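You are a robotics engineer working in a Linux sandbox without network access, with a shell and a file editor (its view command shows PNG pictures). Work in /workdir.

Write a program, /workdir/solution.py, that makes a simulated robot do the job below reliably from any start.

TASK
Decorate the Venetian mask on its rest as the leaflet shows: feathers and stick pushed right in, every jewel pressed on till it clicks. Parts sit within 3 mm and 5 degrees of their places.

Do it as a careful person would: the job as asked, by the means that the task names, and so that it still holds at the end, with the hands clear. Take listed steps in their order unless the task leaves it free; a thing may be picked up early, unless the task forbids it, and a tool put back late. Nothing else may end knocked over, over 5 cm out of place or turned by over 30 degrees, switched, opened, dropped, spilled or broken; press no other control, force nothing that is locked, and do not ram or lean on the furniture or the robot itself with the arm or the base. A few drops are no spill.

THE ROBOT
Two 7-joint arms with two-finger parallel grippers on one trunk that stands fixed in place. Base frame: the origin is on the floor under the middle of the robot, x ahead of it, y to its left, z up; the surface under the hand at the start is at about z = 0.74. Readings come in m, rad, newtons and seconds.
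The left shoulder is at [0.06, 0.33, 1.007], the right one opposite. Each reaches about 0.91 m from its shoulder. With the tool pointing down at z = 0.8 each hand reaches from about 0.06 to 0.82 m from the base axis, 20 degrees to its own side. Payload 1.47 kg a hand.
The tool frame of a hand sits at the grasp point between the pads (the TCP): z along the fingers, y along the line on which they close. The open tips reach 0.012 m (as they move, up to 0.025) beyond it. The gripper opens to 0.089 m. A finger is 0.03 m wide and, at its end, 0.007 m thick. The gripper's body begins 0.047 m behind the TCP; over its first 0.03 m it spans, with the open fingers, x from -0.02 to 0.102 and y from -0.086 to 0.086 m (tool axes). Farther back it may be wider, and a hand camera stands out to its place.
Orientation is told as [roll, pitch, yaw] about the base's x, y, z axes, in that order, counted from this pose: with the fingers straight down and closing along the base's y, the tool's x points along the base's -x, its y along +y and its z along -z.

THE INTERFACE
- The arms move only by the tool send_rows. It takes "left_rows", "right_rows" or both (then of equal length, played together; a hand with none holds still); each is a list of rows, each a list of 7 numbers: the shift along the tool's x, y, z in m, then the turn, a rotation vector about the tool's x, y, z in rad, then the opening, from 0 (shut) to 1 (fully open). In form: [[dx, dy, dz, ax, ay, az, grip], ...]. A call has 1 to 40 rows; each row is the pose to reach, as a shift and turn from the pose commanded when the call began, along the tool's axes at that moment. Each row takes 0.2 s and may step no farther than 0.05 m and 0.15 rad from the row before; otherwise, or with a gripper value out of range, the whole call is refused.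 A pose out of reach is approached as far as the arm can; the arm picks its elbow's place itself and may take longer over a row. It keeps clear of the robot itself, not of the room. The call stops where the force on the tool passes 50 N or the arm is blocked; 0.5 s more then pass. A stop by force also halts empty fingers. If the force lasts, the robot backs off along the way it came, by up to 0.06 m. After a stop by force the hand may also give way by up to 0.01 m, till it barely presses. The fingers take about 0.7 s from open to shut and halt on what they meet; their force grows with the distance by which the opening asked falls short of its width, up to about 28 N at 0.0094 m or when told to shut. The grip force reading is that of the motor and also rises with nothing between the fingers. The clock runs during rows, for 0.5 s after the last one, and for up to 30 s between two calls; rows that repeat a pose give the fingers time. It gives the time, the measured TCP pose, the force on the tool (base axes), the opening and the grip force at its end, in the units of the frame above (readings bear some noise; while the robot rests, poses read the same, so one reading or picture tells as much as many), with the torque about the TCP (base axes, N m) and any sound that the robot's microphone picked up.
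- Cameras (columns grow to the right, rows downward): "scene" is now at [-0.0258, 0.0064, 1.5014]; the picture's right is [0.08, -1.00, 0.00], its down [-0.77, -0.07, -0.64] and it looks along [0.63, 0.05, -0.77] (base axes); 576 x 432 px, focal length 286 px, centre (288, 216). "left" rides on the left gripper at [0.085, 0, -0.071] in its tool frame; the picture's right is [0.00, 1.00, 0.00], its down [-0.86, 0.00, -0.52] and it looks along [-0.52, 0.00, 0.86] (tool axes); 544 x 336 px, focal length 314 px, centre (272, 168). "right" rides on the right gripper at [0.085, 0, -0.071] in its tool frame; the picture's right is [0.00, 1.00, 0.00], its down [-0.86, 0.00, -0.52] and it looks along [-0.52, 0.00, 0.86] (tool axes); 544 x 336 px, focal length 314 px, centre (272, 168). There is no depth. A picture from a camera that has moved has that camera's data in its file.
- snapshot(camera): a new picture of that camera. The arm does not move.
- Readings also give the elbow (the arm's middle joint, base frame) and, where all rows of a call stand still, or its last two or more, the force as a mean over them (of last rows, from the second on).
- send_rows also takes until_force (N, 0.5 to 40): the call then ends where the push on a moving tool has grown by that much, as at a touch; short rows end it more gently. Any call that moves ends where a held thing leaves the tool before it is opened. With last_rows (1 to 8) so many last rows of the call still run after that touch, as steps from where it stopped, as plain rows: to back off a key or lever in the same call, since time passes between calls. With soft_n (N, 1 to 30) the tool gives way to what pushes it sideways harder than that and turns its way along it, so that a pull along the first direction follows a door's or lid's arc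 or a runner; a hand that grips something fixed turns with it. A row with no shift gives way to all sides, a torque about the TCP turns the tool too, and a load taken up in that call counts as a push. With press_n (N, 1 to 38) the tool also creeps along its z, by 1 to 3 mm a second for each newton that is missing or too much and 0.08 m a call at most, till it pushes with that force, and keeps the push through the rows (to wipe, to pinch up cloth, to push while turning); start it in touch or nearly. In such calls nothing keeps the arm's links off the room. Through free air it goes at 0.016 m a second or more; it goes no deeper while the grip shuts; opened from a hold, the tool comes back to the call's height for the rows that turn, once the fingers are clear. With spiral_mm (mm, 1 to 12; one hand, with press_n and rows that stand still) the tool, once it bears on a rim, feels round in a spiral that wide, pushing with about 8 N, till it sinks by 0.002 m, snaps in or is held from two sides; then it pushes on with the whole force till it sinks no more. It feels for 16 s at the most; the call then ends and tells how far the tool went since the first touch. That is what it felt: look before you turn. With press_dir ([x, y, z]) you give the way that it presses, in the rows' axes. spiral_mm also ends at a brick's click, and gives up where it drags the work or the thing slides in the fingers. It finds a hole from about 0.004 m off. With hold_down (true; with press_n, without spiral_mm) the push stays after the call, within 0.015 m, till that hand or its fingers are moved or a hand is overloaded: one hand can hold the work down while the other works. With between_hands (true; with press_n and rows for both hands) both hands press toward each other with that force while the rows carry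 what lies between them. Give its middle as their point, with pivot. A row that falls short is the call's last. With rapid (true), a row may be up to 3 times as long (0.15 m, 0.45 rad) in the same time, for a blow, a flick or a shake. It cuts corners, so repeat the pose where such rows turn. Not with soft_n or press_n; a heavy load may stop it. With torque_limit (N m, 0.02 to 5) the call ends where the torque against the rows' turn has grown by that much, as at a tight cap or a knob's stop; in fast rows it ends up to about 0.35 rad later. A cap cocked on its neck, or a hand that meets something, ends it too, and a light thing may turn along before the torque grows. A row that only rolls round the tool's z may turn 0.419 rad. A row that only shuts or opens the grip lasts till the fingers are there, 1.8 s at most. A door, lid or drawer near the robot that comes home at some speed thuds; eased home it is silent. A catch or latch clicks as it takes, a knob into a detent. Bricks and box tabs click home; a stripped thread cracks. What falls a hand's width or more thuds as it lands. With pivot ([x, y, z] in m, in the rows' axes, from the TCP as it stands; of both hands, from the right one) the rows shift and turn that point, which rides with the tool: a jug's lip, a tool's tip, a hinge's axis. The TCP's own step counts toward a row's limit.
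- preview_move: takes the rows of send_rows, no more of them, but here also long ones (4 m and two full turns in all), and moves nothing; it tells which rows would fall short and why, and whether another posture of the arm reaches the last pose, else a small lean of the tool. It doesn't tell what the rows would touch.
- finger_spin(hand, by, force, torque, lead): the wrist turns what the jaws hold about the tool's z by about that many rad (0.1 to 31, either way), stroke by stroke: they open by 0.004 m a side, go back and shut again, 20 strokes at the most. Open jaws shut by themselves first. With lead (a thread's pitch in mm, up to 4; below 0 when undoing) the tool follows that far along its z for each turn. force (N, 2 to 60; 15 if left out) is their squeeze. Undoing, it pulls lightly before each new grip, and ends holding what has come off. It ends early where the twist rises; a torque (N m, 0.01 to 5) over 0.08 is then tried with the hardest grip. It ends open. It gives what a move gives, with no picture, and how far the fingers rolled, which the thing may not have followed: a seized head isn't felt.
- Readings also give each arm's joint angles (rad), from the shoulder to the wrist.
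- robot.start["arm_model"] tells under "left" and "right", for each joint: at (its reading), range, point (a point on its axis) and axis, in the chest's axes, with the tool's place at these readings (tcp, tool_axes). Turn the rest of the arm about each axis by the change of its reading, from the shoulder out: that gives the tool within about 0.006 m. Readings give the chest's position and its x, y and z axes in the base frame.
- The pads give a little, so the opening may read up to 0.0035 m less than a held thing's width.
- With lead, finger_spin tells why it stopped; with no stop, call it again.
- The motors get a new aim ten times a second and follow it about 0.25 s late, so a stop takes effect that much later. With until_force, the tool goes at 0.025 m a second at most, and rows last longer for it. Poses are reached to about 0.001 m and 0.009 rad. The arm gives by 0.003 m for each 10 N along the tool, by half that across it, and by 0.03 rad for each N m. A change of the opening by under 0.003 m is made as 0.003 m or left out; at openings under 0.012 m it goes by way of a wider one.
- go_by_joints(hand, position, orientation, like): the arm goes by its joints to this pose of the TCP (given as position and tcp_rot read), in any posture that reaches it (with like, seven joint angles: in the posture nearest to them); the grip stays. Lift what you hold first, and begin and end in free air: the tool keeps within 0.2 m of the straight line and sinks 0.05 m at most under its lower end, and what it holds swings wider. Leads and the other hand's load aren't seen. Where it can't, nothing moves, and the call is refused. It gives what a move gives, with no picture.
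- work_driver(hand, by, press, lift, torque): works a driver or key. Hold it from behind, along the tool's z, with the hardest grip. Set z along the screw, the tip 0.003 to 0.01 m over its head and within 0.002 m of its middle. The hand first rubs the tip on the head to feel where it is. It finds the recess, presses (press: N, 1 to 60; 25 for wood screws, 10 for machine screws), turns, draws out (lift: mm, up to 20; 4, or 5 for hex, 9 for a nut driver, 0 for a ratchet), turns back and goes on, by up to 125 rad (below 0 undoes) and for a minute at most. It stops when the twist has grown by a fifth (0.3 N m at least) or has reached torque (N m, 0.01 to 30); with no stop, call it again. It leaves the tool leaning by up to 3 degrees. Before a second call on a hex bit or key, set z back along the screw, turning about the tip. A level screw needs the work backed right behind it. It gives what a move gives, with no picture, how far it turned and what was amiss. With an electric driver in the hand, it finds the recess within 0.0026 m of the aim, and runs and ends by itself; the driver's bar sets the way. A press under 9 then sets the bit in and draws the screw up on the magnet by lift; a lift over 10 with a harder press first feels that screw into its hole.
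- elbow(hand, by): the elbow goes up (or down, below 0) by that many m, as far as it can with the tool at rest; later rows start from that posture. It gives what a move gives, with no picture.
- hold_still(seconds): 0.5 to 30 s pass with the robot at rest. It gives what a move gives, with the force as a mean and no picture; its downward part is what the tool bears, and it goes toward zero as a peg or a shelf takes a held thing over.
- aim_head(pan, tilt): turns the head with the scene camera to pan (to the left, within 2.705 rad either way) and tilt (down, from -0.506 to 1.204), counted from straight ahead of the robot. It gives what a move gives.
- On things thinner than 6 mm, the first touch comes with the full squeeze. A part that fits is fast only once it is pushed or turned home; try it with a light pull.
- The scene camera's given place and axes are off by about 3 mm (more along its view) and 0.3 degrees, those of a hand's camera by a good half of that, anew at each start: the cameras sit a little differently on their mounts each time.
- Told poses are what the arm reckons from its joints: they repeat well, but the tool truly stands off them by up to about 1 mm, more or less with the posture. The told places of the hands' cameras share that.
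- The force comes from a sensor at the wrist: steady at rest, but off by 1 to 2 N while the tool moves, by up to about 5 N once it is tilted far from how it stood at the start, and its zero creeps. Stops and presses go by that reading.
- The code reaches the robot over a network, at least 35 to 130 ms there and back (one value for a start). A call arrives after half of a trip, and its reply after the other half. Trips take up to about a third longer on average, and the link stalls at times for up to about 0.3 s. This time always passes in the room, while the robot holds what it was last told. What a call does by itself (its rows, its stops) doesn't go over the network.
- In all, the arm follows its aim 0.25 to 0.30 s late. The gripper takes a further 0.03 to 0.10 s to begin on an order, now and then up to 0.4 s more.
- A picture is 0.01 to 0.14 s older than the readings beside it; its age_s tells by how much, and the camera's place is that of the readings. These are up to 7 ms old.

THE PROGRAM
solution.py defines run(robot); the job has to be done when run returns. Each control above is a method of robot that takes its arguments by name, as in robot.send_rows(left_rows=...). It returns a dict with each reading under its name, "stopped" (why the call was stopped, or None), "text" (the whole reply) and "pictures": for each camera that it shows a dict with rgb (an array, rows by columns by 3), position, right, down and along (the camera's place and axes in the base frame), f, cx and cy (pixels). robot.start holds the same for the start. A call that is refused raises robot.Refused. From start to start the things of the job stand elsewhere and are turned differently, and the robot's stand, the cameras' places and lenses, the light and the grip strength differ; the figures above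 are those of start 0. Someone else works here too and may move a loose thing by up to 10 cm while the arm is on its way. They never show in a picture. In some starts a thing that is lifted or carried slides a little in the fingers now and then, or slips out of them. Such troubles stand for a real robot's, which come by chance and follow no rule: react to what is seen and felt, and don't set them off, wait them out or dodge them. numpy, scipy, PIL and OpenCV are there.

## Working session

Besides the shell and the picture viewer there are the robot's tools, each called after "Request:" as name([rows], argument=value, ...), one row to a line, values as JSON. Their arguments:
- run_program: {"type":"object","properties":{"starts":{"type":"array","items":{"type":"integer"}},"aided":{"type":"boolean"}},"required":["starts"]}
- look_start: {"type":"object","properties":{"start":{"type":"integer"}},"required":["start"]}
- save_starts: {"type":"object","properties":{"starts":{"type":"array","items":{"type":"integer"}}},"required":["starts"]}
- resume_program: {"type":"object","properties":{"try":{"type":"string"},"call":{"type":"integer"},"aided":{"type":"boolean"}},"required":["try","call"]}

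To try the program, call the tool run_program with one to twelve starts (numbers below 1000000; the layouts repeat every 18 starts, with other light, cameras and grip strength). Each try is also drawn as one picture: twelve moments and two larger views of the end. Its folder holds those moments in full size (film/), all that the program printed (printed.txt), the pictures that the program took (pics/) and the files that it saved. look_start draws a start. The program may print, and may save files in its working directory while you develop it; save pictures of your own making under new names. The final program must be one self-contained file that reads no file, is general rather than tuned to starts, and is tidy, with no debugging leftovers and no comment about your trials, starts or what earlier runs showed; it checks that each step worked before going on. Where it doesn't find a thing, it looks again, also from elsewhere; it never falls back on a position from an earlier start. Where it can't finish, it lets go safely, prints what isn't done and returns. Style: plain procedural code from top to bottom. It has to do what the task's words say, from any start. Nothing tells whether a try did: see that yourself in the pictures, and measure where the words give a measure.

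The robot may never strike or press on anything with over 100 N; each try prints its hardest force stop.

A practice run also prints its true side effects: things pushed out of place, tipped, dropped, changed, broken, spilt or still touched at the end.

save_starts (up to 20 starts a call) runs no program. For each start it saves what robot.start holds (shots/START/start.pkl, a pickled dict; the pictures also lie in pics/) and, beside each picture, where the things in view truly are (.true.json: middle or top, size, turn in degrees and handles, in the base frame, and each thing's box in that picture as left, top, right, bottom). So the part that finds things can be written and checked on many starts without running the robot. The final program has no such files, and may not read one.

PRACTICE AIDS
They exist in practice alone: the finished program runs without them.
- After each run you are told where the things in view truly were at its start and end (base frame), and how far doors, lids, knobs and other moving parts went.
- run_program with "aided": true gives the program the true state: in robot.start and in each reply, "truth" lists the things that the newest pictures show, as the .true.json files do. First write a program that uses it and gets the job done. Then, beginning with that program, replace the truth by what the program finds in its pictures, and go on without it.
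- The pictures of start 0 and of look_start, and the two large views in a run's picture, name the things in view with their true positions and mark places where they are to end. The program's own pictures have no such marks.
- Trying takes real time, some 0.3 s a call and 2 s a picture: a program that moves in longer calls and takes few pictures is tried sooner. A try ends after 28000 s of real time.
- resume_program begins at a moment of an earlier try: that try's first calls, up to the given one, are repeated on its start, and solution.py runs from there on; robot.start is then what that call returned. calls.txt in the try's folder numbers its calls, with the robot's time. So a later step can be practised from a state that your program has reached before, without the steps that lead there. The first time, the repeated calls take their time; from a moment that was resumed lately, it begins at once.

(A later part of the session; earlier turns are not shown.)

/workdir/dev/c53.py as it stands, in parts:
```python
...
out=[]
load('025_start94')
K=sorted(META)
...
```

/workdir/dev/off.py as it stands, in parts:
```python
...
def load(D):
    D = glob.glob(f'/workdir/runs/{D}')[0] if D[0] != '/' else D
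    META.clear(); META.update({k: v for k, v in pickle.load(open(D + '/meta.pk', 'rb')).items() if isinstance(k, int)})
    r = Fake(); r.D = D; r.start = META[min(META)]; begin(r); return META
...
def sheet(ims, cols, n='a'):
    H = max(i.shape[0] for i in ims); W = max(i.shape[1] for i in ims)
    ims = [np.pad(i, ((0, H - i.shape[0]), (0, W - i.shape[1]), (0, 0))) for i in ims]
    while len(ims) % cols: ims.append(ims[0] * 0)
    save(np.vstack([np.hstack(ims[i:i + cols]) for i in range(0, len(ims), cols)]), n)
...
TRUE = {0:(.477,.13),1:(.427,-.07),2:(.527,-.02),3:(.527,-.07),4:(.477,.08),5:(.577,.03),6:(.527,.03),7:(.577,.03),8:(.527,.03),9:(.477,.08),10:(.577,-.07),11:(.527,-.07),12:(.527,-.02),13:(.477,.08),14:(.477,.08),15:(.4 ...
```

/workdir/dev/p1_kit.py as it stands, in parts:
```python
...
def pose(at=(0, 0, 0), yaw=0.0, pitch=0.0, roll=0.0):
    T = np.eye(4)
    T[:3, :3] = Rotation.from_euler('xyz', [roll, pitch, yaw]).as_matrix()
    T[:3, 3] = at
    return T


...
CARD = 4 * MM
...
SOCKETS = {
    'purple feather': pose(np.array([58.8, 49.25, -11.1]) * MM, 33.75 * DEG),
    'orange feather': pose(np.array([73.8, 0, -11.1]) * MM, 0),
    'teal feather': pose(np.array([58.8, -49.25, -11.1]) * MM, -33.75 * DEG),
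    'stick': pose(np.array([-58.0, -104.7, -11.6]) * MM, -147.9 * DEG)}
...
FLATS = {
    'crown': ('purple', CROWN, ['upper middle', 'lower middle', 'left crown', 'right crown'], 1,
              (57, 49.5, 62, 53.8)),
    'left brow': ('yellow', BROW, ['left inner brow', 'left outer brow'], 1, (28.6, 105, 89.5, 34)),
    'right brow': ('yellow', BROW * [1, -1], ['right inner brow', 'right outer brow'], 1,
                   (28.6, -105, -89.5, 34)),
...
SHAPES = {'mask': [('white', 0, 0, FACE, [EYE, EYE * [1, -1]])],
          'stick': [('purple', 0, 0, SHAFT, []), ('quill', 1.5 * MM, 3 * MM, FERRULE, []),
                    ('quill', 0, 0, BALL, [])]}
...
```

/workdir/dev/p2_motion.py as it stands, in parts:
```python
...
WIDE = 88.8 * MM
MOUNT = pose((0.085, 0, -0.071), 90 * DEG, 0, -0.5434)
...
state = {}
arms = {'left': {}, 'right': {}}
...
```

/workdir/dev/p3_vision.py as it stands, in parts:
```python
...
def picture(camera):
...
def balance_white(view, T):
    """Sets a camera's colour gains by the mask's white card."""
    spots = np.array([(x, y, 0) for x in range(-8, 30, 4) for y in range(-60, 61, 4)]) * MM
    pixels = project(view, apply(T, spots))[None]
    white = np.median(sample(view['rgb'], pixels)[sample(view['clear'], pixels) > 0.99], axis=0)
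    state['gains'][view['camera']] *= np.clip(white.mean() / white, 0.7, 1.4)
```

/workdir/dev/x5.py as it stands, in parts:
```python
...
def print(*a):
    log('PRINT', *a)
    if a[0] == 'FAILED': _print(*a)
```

Request:
run_program(starts=[145,153,156,148,149,150,151,157,158,160,161,154])

```text
start 145: the program ran to its end; ended at 999 s after 542 calls; force stops 0; side effects: none; picture: runs/029_start145/film.png
truly, at the start (base frame, m): lilac crown middle [0.513, 0.26, 0.761], turned -90.0 degrees; pink petal middle [0.516, 0.128, 0.761], turned -90.0 degrees; left yellow brow middle [0.394, 0.265, 0.761], turned -90.0 degrees; left pink frill middle [0.416, 0.135, 0.761], turned -90.0 degrees; right yellow brow middle [0.378, -0.405, 0.761], turned -90.0 degrees; right pink frill middle [0.376, -0.275, 0.761], turned -90.0 degrees; purple feather middle [0.556, -0.348, 0.765], turned -180.0 degrees; orange feather middle [0.502, -0.405, 0.765], turned -180.0 degrees; teal feather middle [0.448, -0.348, 0.765], turned -180.0 degrees; gold stick middle [0.283, -0.381, 0.765], turned -180.0 degrees; card mask middle [0.427, -0.07, 0.774], turned -90.0 degrees; mask work board middle [0.408, -0.07, 0.758], turned -90.0 degrees; mask leaflet middle [0.794, 0.026, 0.873], turned -102.0 degrees
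truly, at the end (base frame, m): lilac crown middle [0.47, -0.069, 0.779], turned -90.0 degrees; pink petal middle [0.455, -0.069, 0.783], turned -90.0 degrees; left yellow brow middle [0.431, -0.001, 0.779], turned -89.0 degrees; left pink frill middle [0.386, 0.031, 0.779], turned -90.0 degrees; right yellow brow middle [0.431, -0.136, 0.779], turned -90.0 degrees; right pink frill middle [0.385, -0.168, 0.779], turned -91.0 degrees; purple feather middle [0.529, 0.009, 0.763], turned -56.0 degrees; orange feather middle [0.552, -0.07, 0.763], turned -90.0 degrees; teal feather middle [0.528, -0.148, 0.763], turned -124.0 degrees; gold stick middle [0.324, -0.202, 0.762], turned 122.0 degrees; folded teal t-shirt middle [0.563, -0.604, 0.771], turned -89.0 degrees; red tape gun middle [0.437, -0.836, 0.769], turned 10.0 degrees; folded teal t-shirt middle [0.573, -0.6, 0.75], turned -91.0 degrees
left crown: it slipped out of the fingers
The mask is decorated.

start 153: the program ran to its end; ended at 1404 s after 728 calls; force stops 0; side effects: none; picture: runs/029_start153/film.png
truly, at the start (base frame, m): lilac crown middle [0.563, 0.41, 0.761], turned -90.0 degrees; pink petal middle [0.566, 0.278, 0.761], turned -90.0 degrees; left yellow brow middle [0.444, 0.415, 0.761], turned -90.0 degrees; left pink frill middle [0.466, 0.285, 0.761], turned -90.0 degrees; right yellow brow middle [0.428, -0.255, 0.761], turned -90.0 degrees; right pink frill middle [0.426, -0.125, 0.761], turned -90.0 degrees; purple feather middle [0.606, -0.198, 0.765], turned 180.0 degrees; orange feather middle [0.552, -0.255, 0.765], turned 180.0 degrees; teal feather middle [0.498, -0.198, 0.765], turned 180.0 degrees; gold stick middle [0.333, -0.231, 0.765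], turned -180.0 degrees; red jewel middle [0.336, 0.141, 0.758], turned -29.0 degrees; green jewel middle [0.365, 0.205, 0.757], turned -93.0 degrees; blue jewel middle [0.333, 0.246, 0.757], turned 11.0 degrees; blue jewel middle [0.375, 0.297, 0.757], turned -43.0 degrees; teal jewel middle [0.376, 0.374, 0.757], turned -49.0 degrees; card mask middle [0.477, 0.08, 0.774], turned -90.0 degrees
truly, at the end (base frame, m): lilac crown middle [0.52, 0.081, 0.779], turned -90.0 degrees; pink petal middle [0.505, 0.081, 0.783], turned -90.0 degrees; left yellow brow middle [0.481, 0.148, 0.779], turned -90.0 degrees; left pink frill middle [0.436, 0.18, 0.779], turned -89.0 degrees; right yellow brow middle [0.48, 0.014, 0.779], turned -90.0 degrees; right pink frill middle [0.435, -0.019, 0.779], turned -90.0 degrees; purple feather middle [0.578, 0.159, 0.763], turned -55.0 degrees; orange feather middle [0.602, 0.081, 0.763], turned -90.0 degrees; teal feather middle [0.578, 0.003, 0.763], turned -124.0 degrees; gold stick middle [0.373, -0.053, 0.762], turned 122.0 degrees; blue jewel middle [0.5, -0.01, 0.788], turned 21.0 degrees; red tape gun middle [0.487, -0.686, 0.769], turned 10.0 degrees; brown carton left bottom flap middle [0.408, -0.86, 0.748], turned to 0.0 degrees (shut 90.0, open 0.0); brown carton front bottom flap middle [0.404, -0.895, 0.742], turned to 0.0 degrees (shut 90.0, open 0.0); brown carton left wall middle [0.493, -0.86, 0.748], turned to 2.0 degrees (shut 90.0, open 0.0); folded teal t-shirt middle [0.613, -0.455, 0.771], turned -89.0 degrees
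truly, parts that move: brown carton left bottom flap turns from 90 (shut) to 0 (open) degrees: 0 at the start, 0 to 0 on the way, 0 at the end; brown carton front bottom flap turns from 90 (shut) to 0 (open) degrees: 0 at the start, 0 to 0 on the way, 0 at the end; brown carton left wall turns from 90 (shut) to 0 (open) degrees: 2 at the start, 2 to 2 on the way, 2 at the end
left outer brow: a jewel is not where it was set down
left outer brow: its jewel was not found
left outer brow: the right arm fell short
left outer brow: a jewel is not where it was set down
The mask is decorated.

start 156: the program ran to its end; ended at 923 s after 499 calls; force stops 0; side effects: none; picture: runs/029_start156/film.png
truly, at the start (base frame, m): lilac crown middle [0.613, 0.31, 0.761], turned -90.0 degrees; pink petal middle [0.616, 0.178, 0.761], turned -90.0 degrees; left yellow brow middle [0.494, 0.315, 0.761], turned -90.0 degrees; left pink frill middle [0.516, 0.185, 0.761], turned -90.0 degrees; right yellow brow middle [0.478, -0.355, 0.761], turned -90.0 degrees; right pink frill middle [0.476, -0.225, 0.761], turned -90.0 degrees; purple feather middle [0.656, -0.298, 0.765], turned -180.0 degrees; orange feather middle [0.602, -0.355, 0.765], turned -180.0 degrees; teal feather middle [0.548, -0.298, 0.765], turned -180.0 degrees; gold stick middle [0.383, -0.331, 0.765], turned -180.0 degrees; red jewel middle [0.391, 0.003, 0.758], turned 121.0 degrees; white pearl stud middle [0.35, -0.191, 0.758], turned -32.0 degrees; green jewel middle [0.391, 0.09, 0.757], turned -14.0 degrees; green jewel middle [0.31, 0.071, 0.746], turned 167.0 degrees; blue jewel middle [0.413, 0.132, 0.757], turned -90.0 degrees; blue jewel middle [0.323, 0.116,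 0.746], turned -177.0 degrees
truly, at the end (base frame, m): lilac crown middle [0.569, -0.02, 0.779], turned -90.0 degrees; pink petal middle [0.554, -0.02, 0.783], turned -90.0 degrees; left yellow brow middle [0.53, 0.047, 0.779], turned -89.0 degrees; left pink frill middle [0.485, 0.08, 0.779], turned -89.0 degrees; right yellow brow middle [0.53, -0.087, 0.779], turned -90.0 degrees; right pink frill middle [0.486, -0.12, 0.779], turned -90.0 degrees; purple feather middle [0.627, 0.06, 0.763], turned -54.0 degrees; orange feather middle [0.652, -0.02, 0.763], turned -90.0 degrees; teal feather middle [0.629, -0.098, 0.763], turned -124.0 degrees; gold stick middle [0.424, -0.153, 0.762], turned 122.0 degrees; blue jewel middle [0.55, 0.071, 0.788], turned -117.0 degrees; red tape gun middle [0.537, -0.786, 0.769], turned 10.0 degrees; folded teal t-shirt middle [0.663, -0.554, 0.771], turned -89.0 degrees
The mask is decorated.

start 148: the program ran to its end; ended at 1087 s after 609 calls; force stops 0; side effects: none; picture: runs/029_start148/film.png
truly, at the start (base frame, m): lilac crown middle [0.563, 0.41, 0.761], turned -90.0 degrees; pink petal middle [0.566, 0.278, 0.761], turned -90.0 degrees; left yellow brow middle [0.444, 0.415, 0.761], turned -90.0 degrees; left pink frill middle [0.466, 0.285, 0.761], turned -90.0 degrees; right yellow brow middle [0.428, -0.255, 0.761], turned -90.0 degrees; right pink frill middle [0.426, -0.125, 0.761], turned -90.0 degrees; purple feather middle [0.606, -0.198, 0.765], turned -180.0 degrees; orange feather middle [0.552, -0.255, 0.765], turned -180.0 degrees; teal feather middle [0.498, -0.198, 0.765], turned -180.0 degrees; gold stick middle [0.333, -0.231, 0.765], turned -180.0 degrees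; red jewel middle [0.363, 0.142, 0.758], turned -90.0 degrees; green jewel middle [0.363, 0.187, 0.757], turned -90.0 degrees; blue jewel middle [0.353, 0.219, 0.757], turned 131.0 degrees; blue jewel middle [0.318, 0.232, 0.757], turned -90.0 degrees; blue jewel middle [0.353, 0.286, 0.757], turned 77.0 degrees; blue jewel middle [0.318, 0.277, 0.757], turned -90.0 degrees
truly, at the end (base frame, m): lilac crown middle [0.52, 0.081, 0.779], turned -90.0 degrees; pink petal middle [0.505, 0.081, 0.783], turned -90.0 degrees; left yellow brow middle [0.481, 0.149, 0.779], turned -90.0 degrees; left pink frill middle [0.437, 0.181, 0.779], turned -90.0 degrees; right yellow brow middle [0.481, 0.013, 0.779], turned -90.0 degrees; right pink frill middle [0.436, -0.018, 0.779], turned -90.0 degrees; purple feather middle [0.579, 0.159, 0.763], turned -56.0 degrees; orange feather middle [0.603, 0.08, 0.763], turned -91.0 degrees; teal feather middle [0.578, 0.003, 0.763], turned -124.0 degrees; gold stick middle [0.373, -0.052, 0.762], turned 122.0 degrees; blue jewel middle [0.5, -0.01, 0.788], turned 107.0 degrees; red tape gun middle [0.487, -0.686, 0.769], turned 10.0 degrees; brown carton left bottom flap middle [0.408, -0.86, 0.748], turned to 0.0 degrees (shut 90.0, open 0.0); brown carton front bottom flap middle [0.405, -0.895, 0.742], turned to 0.0 degrees (shut 90.0, open 0.0); brown carton left wall middle [0.493, -0.86, 0.748], turned to 2.0 degrees (shut 90.0, open 0.0); folded teal t-shirt middle [0.613, -0.454, 0.771], turned -89.0 degrees
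truly, parts that move: brown carton left bottom flap turns from 90 (shut) to 0 (open) degrees: 0 at the start, 0 to 0 on the way, 0 at the end; brown carton front bottom flap turns from 90 (shut) to 0 (open) degrees: 0 at the start, 0 to 0 on the way, 0 at the end; brown carton left wall turns from 90 (shut) to 0 (open) degrees: 2 at the start, 2 to 2 on the way, 2 at the end
right outer brow: the jewel has been moved
The mask is decorated.

start 149: the program ran to its end; ended at 1195 s after 624 calls; force stops 0; side effects: none; picture: runs/029_start149/film.png
truly, at the start (base frame, m): lilac crown middle [0.663, 0.36, 0.761], turned -90.0 degrees; pink petal middle [0.666, 0.228, 0.761], turned -90.0 degrees; left yellow brow middle [0.544, 0.365, 0.761], turned -90.0 degrees; left pink frill middle [0.566, 0.235, 0.761], turned -90.0 degrees; right yellow brow middle [0.528, -0.305, 0.761], turned -90.0 degrees; right pink frill middle [0.526, -0.175, 0.761], turned -90.0 degrees; purple feather middle [0.706, -0.248, 0.765], turned -180.0 degrees; orange feather middle [0.652, -0.305, 0.765], turned -180.0 degrees; teal feather middle [0.598, -0.248, 0.765], turned -180.0 degrees; gold stick middle [0.433, -0.281, 0.765], turned -180.0 degrees; red jewel middle [0.463, 0.092, 0.758], turned -90.0 degrees; white pearl stud middle [0.452, 0.315, 0.758], turned 90.0 degrees; green jewel middle [0.463, 0.137, 0.757], turned -90.0 degrees; green jewel middle [0.418, 0.137, 0.757], turned -90.0 degrees; blue jewel middle [0.463, 0.182, 0.757], turned -90.0 degrees; blue jewel middle [0.369, 0.177, 0.746], turned -32.0 degrees
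truly, at the end (base frame, m): lilac crown middle [0.62, 0.031, 0.779], turned -90.0 degrees; pink petal middle [0.605, 0.031, 0.783], turned -90.0 degrees; left yellow brow middle [0.581, 0.099, 0.779], turned -91.0 degrees; left pink frill middle [0.536, 0.131, 0.779], turned -89.0 degrees; right yellow brow middle [0.58, -0.036, 0.779], turned -91.0 degrees; right pink frill middle [0.535, -0.068, 0.779], turned -91.0 degrees; purple feather middle [0.679, 0.109, 0.763], turned -56.0 degrees; orange feather middle [0.702, 0.031, 0.763], turned -90.0 degrees; teal feather middle [0.678, -0.047, 0.763], turned -124.0 degrees; gold stick middle [0.475, -0.104, 0.762], turned 124.0 degrees; red tape gun middle [0.587, -0.736, 0.769], turned 10.0 degrees
right brow: it does not lie flat on the mask
right brow: the grip missed
right brow: it had to be laid straight first
The mask is decorated.

start 150: the program ran to its end; ended at 1154 s after 627 calls; force stops 0; side effects: none; picture: runs/029_start150/film.png
truly, at the start (base frame, m): lilac crown middle [0.613, 0.36, 0.761], turned -90.0 degrees; pink petal middle [0.616, 0.228, 0.761], turned -90.0 degrees; left yellow brow middle [0.494, 0.365, 0.761], turned -90.0 degrees; left pink frill middle [0.516, 0.235, 0.761], turned -90.0 degrees; right yellow brow middle [0.478, -0.305, 0.761], turned -90.0 degrees; right pink frill middle [0.476, -0.175, 0.761], turned -90.0 degrees; purple feather middle [0.656, -0.248, 0.765], turned -180.0 degrees; orange feather middle [0.602, -0.305, 0.765], turned -180.0 degrees; teal feather middle [0.548, -0.248, 0.765], turned -180.0 degrees; gold stick middle [0.383, -0.281, 0.765], turned -180.0 degrees; red jewel middle [0.413, 0.092, 0.758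], turned -90.0 degrees; green jewel middle [0.413, 0.137, 0.757], turned -90.0 degrees; blue jewel middle [0.413, 0.182, 0.757], turned -90.0 degrees; blue jewel middle [0.378, 0.174, 0.757], turned 86.0 degrees; blue jewel middle [0.395, 0.239, 0.757], turned 102.0 degrees; teal jewel middle [0.405, 0.374, 0.757], turned -69.0 degrees
truly, at the end (base frame, m): lilac crown middle [0.569, 0.031, 0.779], turned -90.0 degrees; pink petal middle [0.554, 0.03, 0.783], turned -90.0 degrees; left yellow brow middle [0.53, 0.098, 0.779], turned -90.0 degrees; left pink frill middle [0.485, 0.13, 0.779], turned -90.0 degrees; right yellow brow middle [0.53, -0.037, 0.779], turned -90.0 degrees; right pink frill middle [0.485, -0.069, 0.779], turned -91.0 degrees; purple feather middle [0.628, 0.107, 0.763], turned -57.0 degrees; orange feather middle [0.652, 0.032, 0.763], turned -89.0 degrees; teal feather middle [0.628, -0.047, 0.763], turned -123.0 degrees; gold stick middle [0.423, -0.103, 0.762], turned 123.0 degrees; red jewel middle [0.545, 0.03, 0.793], turned -73.0 degrees; red tape gun middle [0.537, -0.736, 0.769], turned 10.0 degrees; brown carton left bottom flap middle [0.458, -0.91, 0.748], turned to 0.0 degrees (shut 90.0, open 0.0); folded teal t-shirt middle [0.663, -0.504, 0.771], turned -89.0 degrees
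truly, parts that move: brown carton left bottom flap turns from 90 (shut) to 0 (open) degrees: 0 at the start, 0 to 0 on the way, 0 at the end
right frill: it does not go over its pegs
The mask is decorated.

start 151: the program ran to its end; ended at 2171 s after 1173 calls; force stops 0; side effects: none; picture: runs/029_start151/film.png
truly, at the start (base frame, m): lilac crown middle [0.663, 0.36, 0.761], turned -90.0 degrees; pink petal middle [0.666, 0.228, 0.761], turned -90.0 degrees; left yellow brow middle [0.544, 0.365, 0.761], turned -90.0 degrees; left pink frill middle [0.566, 0.235, 0.761], turned -90.0 degrees; right yellow brow middle [0.528, -0.305, 0.761], turned -90.0 degrees; right pink frill middle [0.526, -0.175, 0.761], turned -90.0 degrees; purple feather middle [0.706, -0.248, 0.765], turned -180.0 degrees; orange feather middle [0.652, -0.305, 0.765], turned -180.0 degrees; teal feather middle [0.598, -0.248, 0.765], turned -180.0 degrees; gold stick middle [0.433, -0.281, 0.765], turned -180.0 degrees; red jewel middle [0.446, 0.054, 0.758], turned -111.0 degrees; white pearl stud middle [0.375, -0.017, 0.747], turned 1.0 degrees; green jewel middle [0.463, 0.137, 0.757], turned -90.0 degrees; green jewel middle [0.39, 0.149, 0.757], turned 50.0 degrees; blue jewel middle [0.463, 0.182, 0.757], turned -90.0 degrees; blue jewel middle [0.375, 0.186, 0.746], turned 21.0 degrees
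truly, at the end (base frame, m): lilac crown middle [0.619, 0.031, 0.779], turned -90.0 degrees; pink petal middle [0.603, 0.03, 0.783], turned -90.0 degrees; left yellow brow middle [0.579, 0.098, 0.779], turned -89.0 degrees; left pink frill middle [0.535, 0.13, 0.779], turned -90.0 degrees; right yellow brow middle [0.58, -0.037, 0.779], turned -90.0 degrees; right pink frill middle [0.535, -0.069, 0.779], turned -90.0 degrees; purple feather middle [0.677, 0.109, 0.763], turned -56.0 degrees; orange feather middle [0.701, 0.031, 0.763], turned -90.0 degrees; teal feather middle [0.677, -0.048, 0.763], turned -125.0 degrees; gold stick middle [0.474, -0.103, 0.762], turned 122.0 degrees; red tape gun middle [0.587, -0.736, 0.769], turned 10.0 degrees
upper middle: its jewel was not found
upper middle: its jewel was not found
upper middle: its jewel was not found
upper middle: its jewel was not found
upper middle: the fingers came down on something
upper middle: the jewel does not find its peg
upper middle: the jewel has been moved
upper middle: its jewel was not found
upper middle: the jewel does not find its peg
The mask is decorated.

start 157: the program ran to its end; ended at 1094 s after 568 calls; force stops 0; side effects: none; picture: runs/029_start157/film.png
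truly, at the start (base frame, m): lilac crown middle [0.563, 0.41, 0.761], turned -90.0 degrees; pink petal middle [0.566, 0.278, 0.761], turned -90.0 degrees; left yellow brow middle [0.444, 0.415, 0.761], turned -90.0 degrees; left pink frill middle [0.466, 0.285, 0.761], turned -90.0 degrees; right yellow brow middle [0.428, -0.255, 0.761], turned -90.0 degrees; right pink frill middle [0.426, -0.125, 0.761], turned -90.0 degrees; purple feather middle [0.606, -0.198, 0.765], turned -180.0 degrees; orange feather middle [0.552, -0.255, 0.765], turned -180.0 degrees; teal feather middle [0.498, -0.198, 0.765], turned -180.0 degrees; gold stick middle [0.333, -0.231, 0.765], turned -180.0 degrees; red jewel middle [0.363, 0.142, 0.758], turned -90.0 degrees; green jewel middle [0.363, 0.187, 0.757], turned -90.0 degrees; blue jewel middle [0.363, 0.232, 0.757], turned -90.0 degrees; blue jewel middle [0.399, 0.295, 0.757], turned 70.0 degrees; teal jewel middle [0.375, 0.341, 0.757], turned 146.0 degrees; card mask middle [0.477, 0.08, 0.774], turned -90.0 degrees
truly, at the end (base frame, m): lilac crown middle [0.519, 0.08, 0.779], turned -90.0 degrees; pink petal middle [0.504, 0.081, 0.783], turned -91.0 degrees; left yellow brow middle [0.48, 0.148, 0.779], turned -90.0 degrees; left pink frill middle [0.436, 0.18, 0.779], turned -90.0 degrees; right yellow brow middle [0.48, 0.014, 0.779], turned -91.0 degrees; right pink frill middle [0.435, -0.019, 0.779], turned -92.0 degrees; purple feather middle [0.577, 0.16, 0.763], turned -54.0 degrees; orange feather middle [0.602, 0.081, 0.763], turned -89.0 degrees; teal feather middle [0.578, 0.002, 0.763], turned -124.0 degrees; gold stick middle [0.373, -0.053, 0.762], turned 122.0 degrees; blue jewel middle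 [0.5, -0.011, 0.788], turned -30.0 degrees; red tape gun middle [0.487, -0.686, 0.769], turned 10.0 degrees; brown carton left bottom flap middle [0.408, -0.86, 0.748], turned to 0.0 degrees (shut 90.0, open 0.0); brown carton front bottom flap middle [0.405, -0.895, 0.742], turned to 0.0 degrees (shut 90.0, open 0.0); brown carton left wall middle [0.493, -0.86, 0.748], turned to 2.0 degrees (shut 90.0, open 0.0); folded teal t-shirt middle [0.613, -0.454, 0.771], turned -89.0 degrees
truly, parts that move: brown carton left bottom flap turns from 90 (shut) to 0 (open) degrees: 0 at the start, 0 to 0 on the way, 0 at the end; brown carton front bottom flap turns from 90 (shut) to 0 (open) degrees: 0 at the start, 0 to 0 on the way, 0 at the end; brown carton left wall turns from 90 (shut) to 0 (open) degrees: 2 at the start, 2 to 2 on the way, 2 at the end
The mask is decorated.

start 158: the program ran to its end; ended at 1019 s after 554 calls; force stops 0; side effects: none; picture: runs/029_start158/film.png
truly, at the start (base frame, m): lilac crown middle [0.563, 0.41, 0.761], turned -90.0 degrees; pink petal middle [0.566, 0.278, 0.761], turned -90.0 degrees; left yellow brow middle [0.444, 0.415, 0.761], turned -90.0 degrees; left pink frill middle [0.466, 0.285, 0.761], turned -90.0 degrees; right yellow brow middle [0.428, -0.255, 0.761], turned -90.0 degrees; right pink frill middle [0.426, -0.125, 0.761], turned -90.0 degrees; purple feather middle [0.606, -0.198, 0.765], turned 180.0 degrees; orange feather middle [0.552, -0.255, 0.765], turned 180.0 degrees; teal feather middle [0.498, -0.198, 0.765], turned 180.0 degrees; gold stick middle [0.333, -0.231, 0.765], turned -180.0 degrees; red jewel middle [0.343, 0.13, 0.758], turned 126.0 degrees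; card mask middle [0.477, 0.08, 0.774], turned -90.0 degrees; mask work board middle [0.458, 0.08, 0.758], turned -90.0 degrees; mask leaflet middle [0.814, 0.116, 0.873], turned -108.0 degrees
truly, at the end (base frame, m): lilac crown middle [0.519, 0.081, 0.779], turned -90.0 degrees; pink petal middle [0.505, 0.081, 0.783], turned -90.0 degrees; left yellow brow middle [0.481, 0.149, 0.779], turned -90.0 degrees; left pink frill middle [0.436, 0.181, 0.779], turned -90.0 degrees; right yellow brow middle [0.481, 0.014, 0.779], turned -90.0 degrees; right pink frill middle [0.435, -0.018, 0.779], turned -91.0 degrees; purple feather middle [0.578, 0.16, 0.763], turned -55.0 degrees; orange feather middle [0.602, 0.082, 0.763], turned -90.0 degrees; teal feather middle [0.579, 0.004, 0.763], turned -122.0 degrees; gold stick middle [0.373, -0.053, 0.762], turned 122.0 degrees; red jewel middle [0.496, 0.081, 0.793], turned 124.0 degrees; blue jewel middle [0.5, -0.01, 0.788], turned -30.0 degrees; red tape gun middle [0.487, -0.686, 0.769], turned 10.0 degrees; brown carton left bottom flap middle [0.408, -0.86, 0.748], turned to 0.0 degrees (shut 90.0, open 0.0); brown carton front bottom flap middle [0.404, -0.895, 0.742], turned to 0.0 degrees (shut 90.0, open 0.0); brown carton left wall middle [0.493, -0.86, 0.748], turned to 2.0 degrees (shut 90.0, open 0.0)
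truly, parts that move: brown carton left bottom flap turns from 90 (shut) to 0 (open) degrees: 0 at the start, 0 to 0 on the way, 0 at the end; brown carton front bottom flap turns from 90 (shut) to 0 (open) degrees: 0 at the start, 0 to 0 on the way, 0 at the end; brown carton left wall turns from 90 (shut) to 0 (open) degrees: 2 at the start, 2 to 2 on the way, 2 at the end
lower middle: it slipped out of the fingers
The mask is decorated.

start 160: the program ran to its end; ended at 2332 s after 1196 calls; force stops 0; side effects: none; picture: runs/029_start160/film.png
truly, at the start (base frame, m): lilac crown middle [0.513, 0.26, 0.761], turned -90.0 degrees; pink petal middle [0.516, 0.128, 0.761], turned -90.0 degrees; left yellow brow middle [0.394, 0.265, 0.761], turned -90.0 degrees; left pink frill middle [0.416, 0.135, 0.761], turned -90.0 degrees; right yellow brow middle [0.378, -0.405, 0.761], turned -90.0 degrees; right pink frill middle [0.376, -0.275, 0.761], turned -90.0 degrees; purple feather middle [0.556, -0.348, 0.765], turned 180.0 degrees; orange feather middle [0.502, -0.405, 0.765], turned 180.0 degrees; teal feather middle [0.448, -0.348, 0.765], turned 180.0 degrees; gold stick middle [0.283, -0.381, 0.765], turned 180.0 degrees; red jewel middle [0.313, -0.008, 0.758], turned -90.0 degrees; green jewel middle [0.313, 0.037, 0.757], turned -90.0 degrees; blue jewel middle [0.313, 0.082, 0.757], turned -90.0 degrees; blue jewel middle [0.304, 0.143, 0.757], turned 160.0 degrees; teal jewel middle [0.346, 0.163, 0.757], turned -91.0 degrees; teal jewel middle [0.246, 0.262, 0.757], turned -179.0 degrees
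truly, at the end (base frame, m): lilac crown middle [0.471, -0.071, 0.78], turned -91.0 degrees; pink petal middle [0.456, -0.071, 0.784], turned -91.0 degrees; left yellow brow middle [0.433, -0.004, 0.782], turned -91.0 degrees; left pink frill middle [0.389, 0.029, 0.786], turned -76.0 degrees; right yellow brow middle [0.431, -0.138, 0.78], turned -91.0 degrees; right pink frill middle [0.385, -0.169, 0.781], turned -91.0 degrees; purple feather middle [0.532, 0.006, 0.763], turned -57.0 degrees; orange feather middle [0.557, -0.075, 0.76], turned -93.0 degrees; teal feather middle [0.533, -0.151, 0.759], turned -123.0 degrees; gold stick middle [0.316, -0.204, 0.763], turned 120.0 degrees; red jewel middle [0.448, -0.071, 0.794], turned -91.0 degrees; green jewel middle [0.466, -0.033, 0.789], turned 166.0 degrees; blue jewel middle [0.307, -0.044, 0.757], turned -41.0 degrees; blue jewel middle [0.441, -0.029, 0.79], turned 147.0 degrees; teal jewel middle [0.247, 0.263, 0.757], turned -179.0 degrees; folded teal t-shirt middle [0.563, -0.605, 0.771], turned -89.0 degrees
eft outer brow: its jewel was not found
left outer brow: its jewel was not found
left outer brow: the right arm fell short
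left outer brow: the left hand met something
left outer brow: stopped in row 5 (left hand): the held thing left the tool; the commanded pose is now the measured one
left outer brow: the mask is not where it was
left outer brow: the mask is not where it was
left outer brow: it slipped out of the fingers
left outer brow: the mask is not where it was
left outer brow: the mask is not where it was
left outer brow: the mask is not where it was
left outer brow: the mask is not where it was
right cheek: the mask is not where it was
right cheek: the mask is not where it was
right cheek: the mask is not where it was
right cheek: the mask is not where it was
left cheek: the mask is not where it was
left cheek: the mask is not where it was
left cheek: the mask is not where it was
left cheek: the mask is not where it was
left cheek: the mask is not where it was
left cheek: the mask is not where it was
left cheek: the mask is not where it was
left cheek: the mask is not where it was
left cheek: the mask is not where it was
left cheek: the mask is not where it was
left cheek: the mask is not where it was
left cheek: the mask is not where it was
left outer brow: the mask is not where it was
left outer brow: the mask is not where it was
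left outer brow: the mask is not where it was
left outer brow: the mask is not where it was
left outer brow: the mask is not where it was
left outer brow: the mask is not where it was
left outer brow: the mask is not where it was
left outer brow: the mask is not where it was
left outer brow: the mask is not where it was
left outer brow: the mask is not where it was
left outer brow: the mask is not where it was
left outer brow: the mask is not where it was
left cheek: the mask is not where it was
left cheek: the mask is not where it was
left cheek: the mask is not where it was
left cheek: the right arm fell short
left cheek: the mask is not where it was
left cheek: the mask is not where it was
left cheek: the mask is not where it was
left cheek: the mask is not where it was
left cheek: the mask is not where it was
left cheek: the mask is not where it was
left cheek: the mask is not where it was
left cheek: the mask is not where it was
Not done: set the jewel at the left outer brow; set the jewel at the left cheek; push home the purple feather; push home the orange feather; push home the teal feather; push home the stick

start 161: the program ran to its end; ended at 981 s after 523 calls; force stops 0; side effects: none; picture: runs/029_start161/film.png
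truly, at the start (base frame, m): lilac crown middle [0.613, 0.36, 0.761], turned -90.0 degrees; pink petal middle [0.616, 0.228, 0.761], turned -90.0 degrees; left yellow brow middle [0.494, 0.365, 0.761], turned -90.0 degrees; left pink frill middle [0.516, 0.235, 0.761], turned -90.0 degrees; right yellow brow middle [0.478, -0.305, 0.761], turned -90.0 degrees; right pink frill middle [0.476, -0.175, 0.761], turned -90.0 degrees; purple feather middle [0.656, -0.248, 0.765], turned -180.0 degrees; orange feather middle [0.602, -0.305, 0.765], turned -180.0 degrees; teal feather middle [0.548, -0.248, 0.765], turned -180.0 degrees; gold stick middle [0.383, -0.281, 0.765], turned -180.0 degrees; red jewel middle [0.413, 0.092, 0.758], turned -90.0 degrees; white pearl stud middle [0.314, -0.135, 0.747], turned -16.0 degrees; green jewel middle [0.4, 0.143, 0.757], turned -16.0 degrees; green jewel middle [0.308, 0.126, 0.746], turned 45.0 degrees; blue jewel middle [0.413, 0.182, 0.757], turned -90.0 degrees; blue jewel middle [0.379, 0.175, 0.757], turned 28.0 degrees
truly, at the end (base frame, m): lilac crown middle [0.569, 0.03, 0.779], turned -90.0 degrees; pink petal middle [0.554, 0.03, 0.783], turned -90.0 degrees; left yellow brow middle [0.53, 0.098, 0.779], turned -91.0 degrees; left pink frill middle [0.485, 0.13, 0.779], turned -90.0 degrees; right yellow brow middle [0.53, -0.037, 0.779], turned -90.0 degrees; right pink frill middle [0.485, -0.069, 0.779], turned -90.0 degrees; purple feather middle [0.628, 0.109, 0.763], turned -56.0 degrees; orange feather middle [0.652, 0.03, 0.763], turned -91.0 degrees; teal feather middle [0.627, -0.048, 0.763], turned -124.0 degrees; gold stick middle [0.423, -0.102, 0.762], turned 122.0 degrees; red tape gun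 middle [0.537, -0.736, 0.769], turned 10.0 degrees; brown carton left bottom flap middle [0.458, -0.91, 0.748], turned to 0.0 degrees (shut 90.0, open 0.0); folded teal t-shirt middle [0.663, -0.504, 0.771], turned -89.0 degrees
truly, parts that move: brown carton left bottom flap turns from 90 (shut) to 0 (open) degrees: 0 at the start, 0 to 0 on the way, 0 at the end
The mask is decorated.

start 154: the program ran to its end; ended at 993 s after 537 calls; force stops 0; side effects: none; picture: runs/029_start154/film.png
truly, at the start (base frame, m): lilac crown middle [0.663, 0.26, 0.761], turned -90.0 degrees; pink petal middle [0.666, 0.128, 0.761], turned -90.0 degrees; left yellow brow middle [0.544, 0.265, 0.761], turned -90.0 degrees; left pink frill middle [0.566, 0.135, 0.761], turned -90.0 degrees; right yellow brow middle [0.528, -0.405, 0.761], turned -90.0 degrees; right pink frill middle [0.526, -0.275, 0.761], turned -90.0 degrees; purple feather middle [0.706, -0.348, 0.765], turned -180.0 degrees; orange feather middle [0.652, -0.405, 0.765], turned -180.0 degrees; teal feather middle [0.598, -0.348, 0.765], turned -180.0 degrees; gold stick middle [0.433, -0.381, 0.765], turned -180.0 degrees; red jewel middle [0.463, -0.008, 0.758], turned -90.0 degrees; white pearl stud middle [0.368, 0.211, 0.747], turned 100.0 degrees; green jewel middle [0.463, 0.037, 0.757], turned -90.0 degrees; green jewel middle [0.418, 0.037, 0.757], turned -90.0 degrees; blue jewel middle [0.463, 0.082, 0.757], turned -90.0 degrees; blue jewel middle [0.402, 0.109, 0.757], turned -58.0 degrees
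truly, at the end (base frame, m): lilac crown middle [0.62, -0.069, 0.779], turned -90.0 degrees; pink petal middle [0.604, -0.068, 0.783], turned -90.0 degrees; left yellow brow middle [0.58, -0.001, 0.779], turned -90.0 degrees; left pink frill middle [0.536, 0.031, 0.779], turned -90.0 degrees; right yellow brow middle [0.58, -0.136, 0.779], turned -90.0 degrees; right pink frill middle [0.535, -0.169, 0.779], turned -91.0 degrees; purple feather middle [0.678, 0.009, 0.763], turned -56.0 degrees; orange feather middle [0.702, -0.068, 0.763], turned -89.0 degrees; teal feather middle [0.679, -0.146, 0.763], turned -123.0 degrees; gold stick middle [0.474, -0.203, 0.762], turned 122.0 degrees; blue jewel middle [0.6, 0.022, 0.788], turned 177.0 degrees
right inner brow: the jewel has been moved
The mask is decorated.
```

```bash
cd /workdir/runs; ls 029_start160; ls 029_start160/pics | wc -l; ls 029_start160/pics | head -6; head -12 029_start160/printed.txt; cat 029_start160/pics/$(ls 029_start160/pics | grep json | sed -n 30p) | head -c 700; sed -n '600,603p' 029_start160/calls.txt
```

```text
calls.txt
film
film.png
pics
printed.txt
solution.py
692
000_left.json
000_left.png
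000_right.json
000_right.png
000_scene.json
000_scene.png
crown: it slipped out of the fingers
crown: it slipped out of the fingers
left crown: it slipped out of the fingers
left crown: the left arm fell short
right outer brow: it slipped out of the fingers
left outer brow: its jewel was not found
left outer brow: its jewel was not found
left outer brow: the right arm fell short
left outer brow: the left hand met something
left outer brow: stopped in row 5 (left hand): the held thing left the tool; the commanded pose is now the measured one
left outer brow: the mask is not where it was
left outer brow: the mask is not where it was
{"position": [0.4913, -0.2114, 0.8956], "right": [0.9999, 0.0098, -0.0017], "down": [0.008, -0.6912, 0.7226], "along": [0.0059, -0.7227, -0.6912], "f": 313.6, "cx": 272.0, "cy": 168.0, "age_s": 0.021}600 1151.9 s snapshot
601 1153.8 s send_rows
602 1153.9 s snapshot
603 1156.4 s send_rows
```

View /workdir/runs/029_start160/film.png

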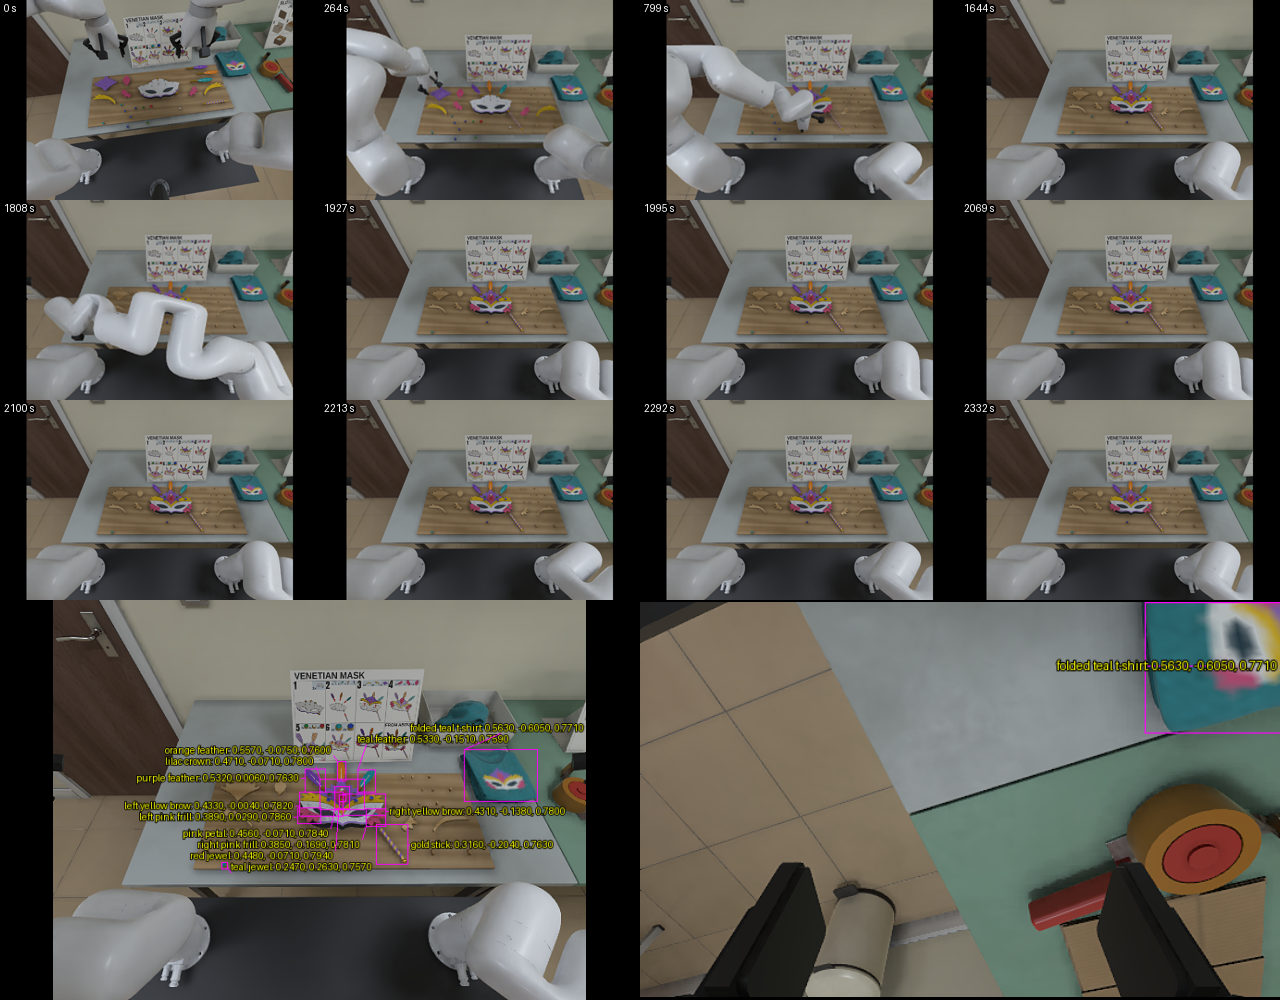

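```bash
cd /workdir/dev; cat > fin.py <<'E'
# offline harness for final-build runs (told camera poses only): F=fload(run,start); FV(i)
from off import *
import off, json
PIC={}
def fload(run,s):
    D=f'/workdir/runs/{run}_start{s}'; PIC.clear()
    for f in sorted(glob.glob(D+'/pics/*.json')):
        n,c=os.path.basename(f)[:-5].split('_'); PIC[int(n)]=(c,f,json.load(open(f)))
    load('025_start94'); state['mask']=state['board']=pose((*TRUE[s%18],.777)); state['safe z']=.835; state['attempt']=0
    state['done']=list(SOCKETS)+list(FLATS)
    state['work']=SHAPES['mask']+[(FLATS[f][0],FLATS[f][3]*CARD,CARD,FLATS[f][1],[]) for f in FLATS]
def camT(j):
    T=pose(j['position']); T[:3,:3]=Rotation.from_matrix(np.c_[j['right'],j['down'],j['along']]).as_matrix(); return T
def FV(n,opening=WIDE):
    c,f,j=PIC[n]; state['robot'].d={'pic':dict(j,rgb=cv2.imread(f[:-4]+'png')[...,::-1])}
    if c!='scene': arms[c].update(at=camT(j)@inv(MOUNT),opening=opening,mount=MOUNT)
    return picture(c)
def wb():
    for h in arms:
        n=min(k for k in PIC if k and PIC[k][0]==h); balance_white(FV(n),state['mask'])
def flist(a,b):
    o=[]
    for n in sorted(PIC):
        c,f,j=PIC[n]
        if a<=n<=b:
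            T=inv(state['board'])@camT(j)@inv(MOUNT); o.append(f'{n}S' if c=='scene' else f"{n}{c[0]}({T[0,3]*1e3:.0f},{T[1,3]*1e3:.0f},{T[2,3]*1e3:.0f})")
    print(' '.join(o))
def fshow(ns,cols=3,gain=1.25):
    ims=[]
    for n in ns:
        n=max(k for k in PIC if k<=n); im=np.clip(FV(n)['rgb']*gain,0,255).astype(np.uint8)[:336,:544].copy(); cv2.putText(im,str(n),(5,15),0,.5,(255,255,0)); ims.append(im)
    sheet(ims,cols)
E
python3 -c "
from fin import *
fload('029',160); print(max(PIC)); flist(85,260)"
```

```text
1260
90r(108,-0,33) 98r(85,-0,58) 101r(65,-242,72) 103r(20,-242,37) 112r(86,-70,34) 121r(69,-57,58) 123r(-98,-285,66) 125r(-145,-285,30) 135r(-105,-133,22) 142r(-82,-118,58) 145l(83,271,201) 148l(60,400,62) 150l(100,379,25) 159l(84,270,201) 161l(58,399,61) 163l(99,378,25) 171l(84,271,202) 174l(59,401,61) 176l(99,379,25) 185l(55,51,39) 191l(57,51,58) 194l(-53,372,66) 196l(-8,374,29) 205l(27,106,43) 211l(27,107,58) 215r(85,-271,203) 217r(21,-372,66) 219r(-25,-372,30) 228r(29,-104,44) 234r(29,-104,58) 236r(-70,-255,66) 239r(-47,-218,27) 242l(-52,232,66) 244l(-22,202,29) 253l(-53,97,42) 259l(-52,96,58)
```

```bash
cd /workdir/dev; python3 -c "
from fin import *
fload('029',160); flist(395,905)"
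```

```text
395r(35,-46,54) 410r(-249,14,59) 412r(-249,174,58) 415r(-215,94,13) 423r(-127,121,132) 425r(-144,159,58) 427r(-143,-1,58) 429r(-111,90,142) 433r(-98,80,24) 448l(-190,130,58) 450l(-190,-30,58) 455l(-124,120,132) 457l(-231,88,59) 459l(-136,-40,58) 461l(-111,90,142) 464l(-148,53,24) 477l(-204,114,58) 479l(-109,-16,58) 482l(-123,74,28) 493l(-207,113,58) 495l(-112,-16,58) 498l(-124,75,24) 506l(36,44,52) 521l(-162,232,58) 523l(-161,72,57) 526l(-122,153,24) 534l(-11,171,162) 537l(-251,290,58) 539l(-280,132,57) 542l(-226,201,13) 550l(16,-103,52) 563l(-168,132,56) 565l(-168,292,57) 568l(-130,213,23) 576l(5,-47,52) 588l(-207,103,56) 590l(-208,263,57) 594l(-170,184,24) 602l(5,47,53) 614l(-125,121,131) 616l(-114,171,57) 618l(-113,11,58) 620l(-126,270,131) 622l(-10,171,163) 624l(-92,430,232) 626l(-125,-80,131) 630r(-9,-170,163) 632r(-181,-277,58) 634r(-182,-437,57) 637l(85,271,201) 639l(71,0,201) 642l(58,431,232) 645r(-125,-280,132) 647r(85,-270,203) 649r(-183,-333,58) 651r(-183,-172,59) 653r(-90,-431,232) 655r(60,-430,232) 657r(-89,-303,58) 660r(-89,-143,59) 662r(-10,-170,162) 664r(-181,-174,58) 666r(-182,-334,58) 668r(-181,-277,58) 670r(-182,-437,58) 672r(-126,-79,132) 674r(-125,-280,132) 676r(69,1,202) 678r(-222,246,58) 680r(-222,406,58) 682r(-89,-215,59) 684r(-89,-375,59) 686r(85,-268,202) 688r(-90,-431,232) 690r(-127,120,131) 692r(-113,172,58) 694r(-113,11,59) 696r(-12,170,163) 698r(61,-430,234) 701r(-89,-303,58) 703r(-90,-143,58) 705r(-127,270,131) 708l(84,271,202) 710l(-92,430,232) 712l(58,431,232) 715r(-90,-429,232) 717r(-125,-280,132) 719r(61,-429,233) 721r(-124,-447,58) 723r(-220,-320,58) 725r(-129,-185,58) 727r(-34,-315,58) 729r(-11,-170,162) 731r(-212,-203,58) 733r(-141,-346,58) 735r(85,-269,202) 738r(-126,-80,132) 740r(69,1,202) 743r(-166,236,58) 748r(-127,269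,131) 751l(-92,431,232) 753l(-125,121,132) 755l(-152,129,58) 757l(-57,0,58) 760l(-78,95,23) 765l(-11,170,162) 767l(-126,120,131) 769l(-146,43,57) 771l(-66,181,58) 775l(-78,95,24) 783l(16,103,53) 791S 793r(2,-2,113) 796S 798r(2,-3,114) 800r(71,-3,201) 802r(-165,18,58) 804r(-133,176,58) 806r(-108,89,142) 809r(-104,89,24) 822l(-170,137,58) 824l(-202,-21,58) 827l(-144,48,28) 836l(-122,118,133) 838l(-232,60,58) 840l(-129,-64,58) 842l(-108,90,143) 845l(-144,28,24) 857l(-126,-25,57) 859l(-229,98,58) 862l(-142,60,28) 872l(-229,96,58) 874l(-126,-26,57) 877l(-108,90,142) 880l(-150,56,24) 892l(-204,52,58) 894l(-102,-71,58) 897l(-119,17,27)
```

```bash
cd /workdir/dev; python3 -c "
from fin import *
fload('029',160); fshow([526,534,614,616,618,760,775,783,793])"
```

```text
(no output)
```

View /workdir/pics/a.png

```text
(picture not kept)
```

```bash
cd /workdir/dev; python3 -c "
from fin import *
fload('029',151); flist(225,300); print(); flist(480,790)"
```

```text
232l(-54,97,43) 238l(-54,96,58) 242r(-30,-170,65) 244r(-64,-201,29) 253r(-52,-95,43) 257r(-53,-94,44) 263r(-55,-95,58) 267l(89,153,64) 269l(89,197,28) 277l(27,1,42) 284l(27,1,58) 286l(-248,73,59) 288l(-248,233,58) 292l(-109,92,143) 296l(-210,156,13)

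480r(-90,-429,232) 482r(-90,-305,58) 484r(-90,-144,58) 486r(85,-269,202) 488r(-182,-16,57) 490r(-182,144,58) 492r(-67,-139,59) 494r(-67,-299,58) 496r(59,-429,232) 499l(-92,430,232) 502l(-127,270,132) 504l(-126,120,132) 506l(-282,-5,59) 508l(-188,-134,58) 510l(-11,171,162) 512l(59,430,232) 514l(-267,159,58) 516l(-172,30,59) 518l(7,133,58) 520l(-88,261,58) 522l(-126,-80,131) 525r(-132,-339,58) 527r(-228,-212,57) 531l(84,270,202) 533l(-15,68,58) 535l(80,-60,57) 537l(69,0,203) 540r(-35,-382,58) 542r(-130,-254,58) 544r(-130,-157,57) 546r(-35,-287,58) 548r(-11,-169,162) 550r(-225,-317,58) 552r(-130,-446,58) 554r(-7,-442,58) 556r(-103,-313,58) 559r(-126,-279,132) 561r(-90,-429,232) 563r(-33,-313,58) 565r(-129,-185,58) 567r(84,-269,202) 569r(-126,-28,58) 571r(-221,101,58) 573r(-106,-182,58) 575r(-10,-311,59) 577r(60,-428,232) 579r(-125,121,132) 581r(-177,105,58) 583r(-177,-55,58) 586r(-139,25,24) 595r(13,1,57) 602r(-159,29,58) 604r(-159,189,58) 607r(-122,108,24) 615r(36,-44,53) 622r(-231,40,56) 625r(-231,200,59) 628r(-195,120,25) 636r(36,46,52) 640r(35,46,53) 648l(-158,233,59) 650l(-158,73,59) 653l(-121,153,25) 662l(17,-96,53) 674l(-188,-9,56) 676l(-188,151,57) 679l(-152,70,24) 688l(4,-47,53) 695l(-204,116,56) 697l(-205,276,57) 700l(-167,197,23) 708l(5,46,53) 715l(-159,116,57) 717l(-159,276,57) 720l(-123,197,24) 729l(18,96,53) 741l(-159,160,56) 743l(-159,321,57) 746l(-122,242,23) 754l(-38,-105,53) 762l(-257,225,56) 764l(-258,385,57) 767l(-221,307,12) 775l(-40,105,54) 782l(-245,36,59) 784l(-245,-124,59) 786l(-126,120,133) 788l(-127,270,132) 790l(-11,170,162)
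```

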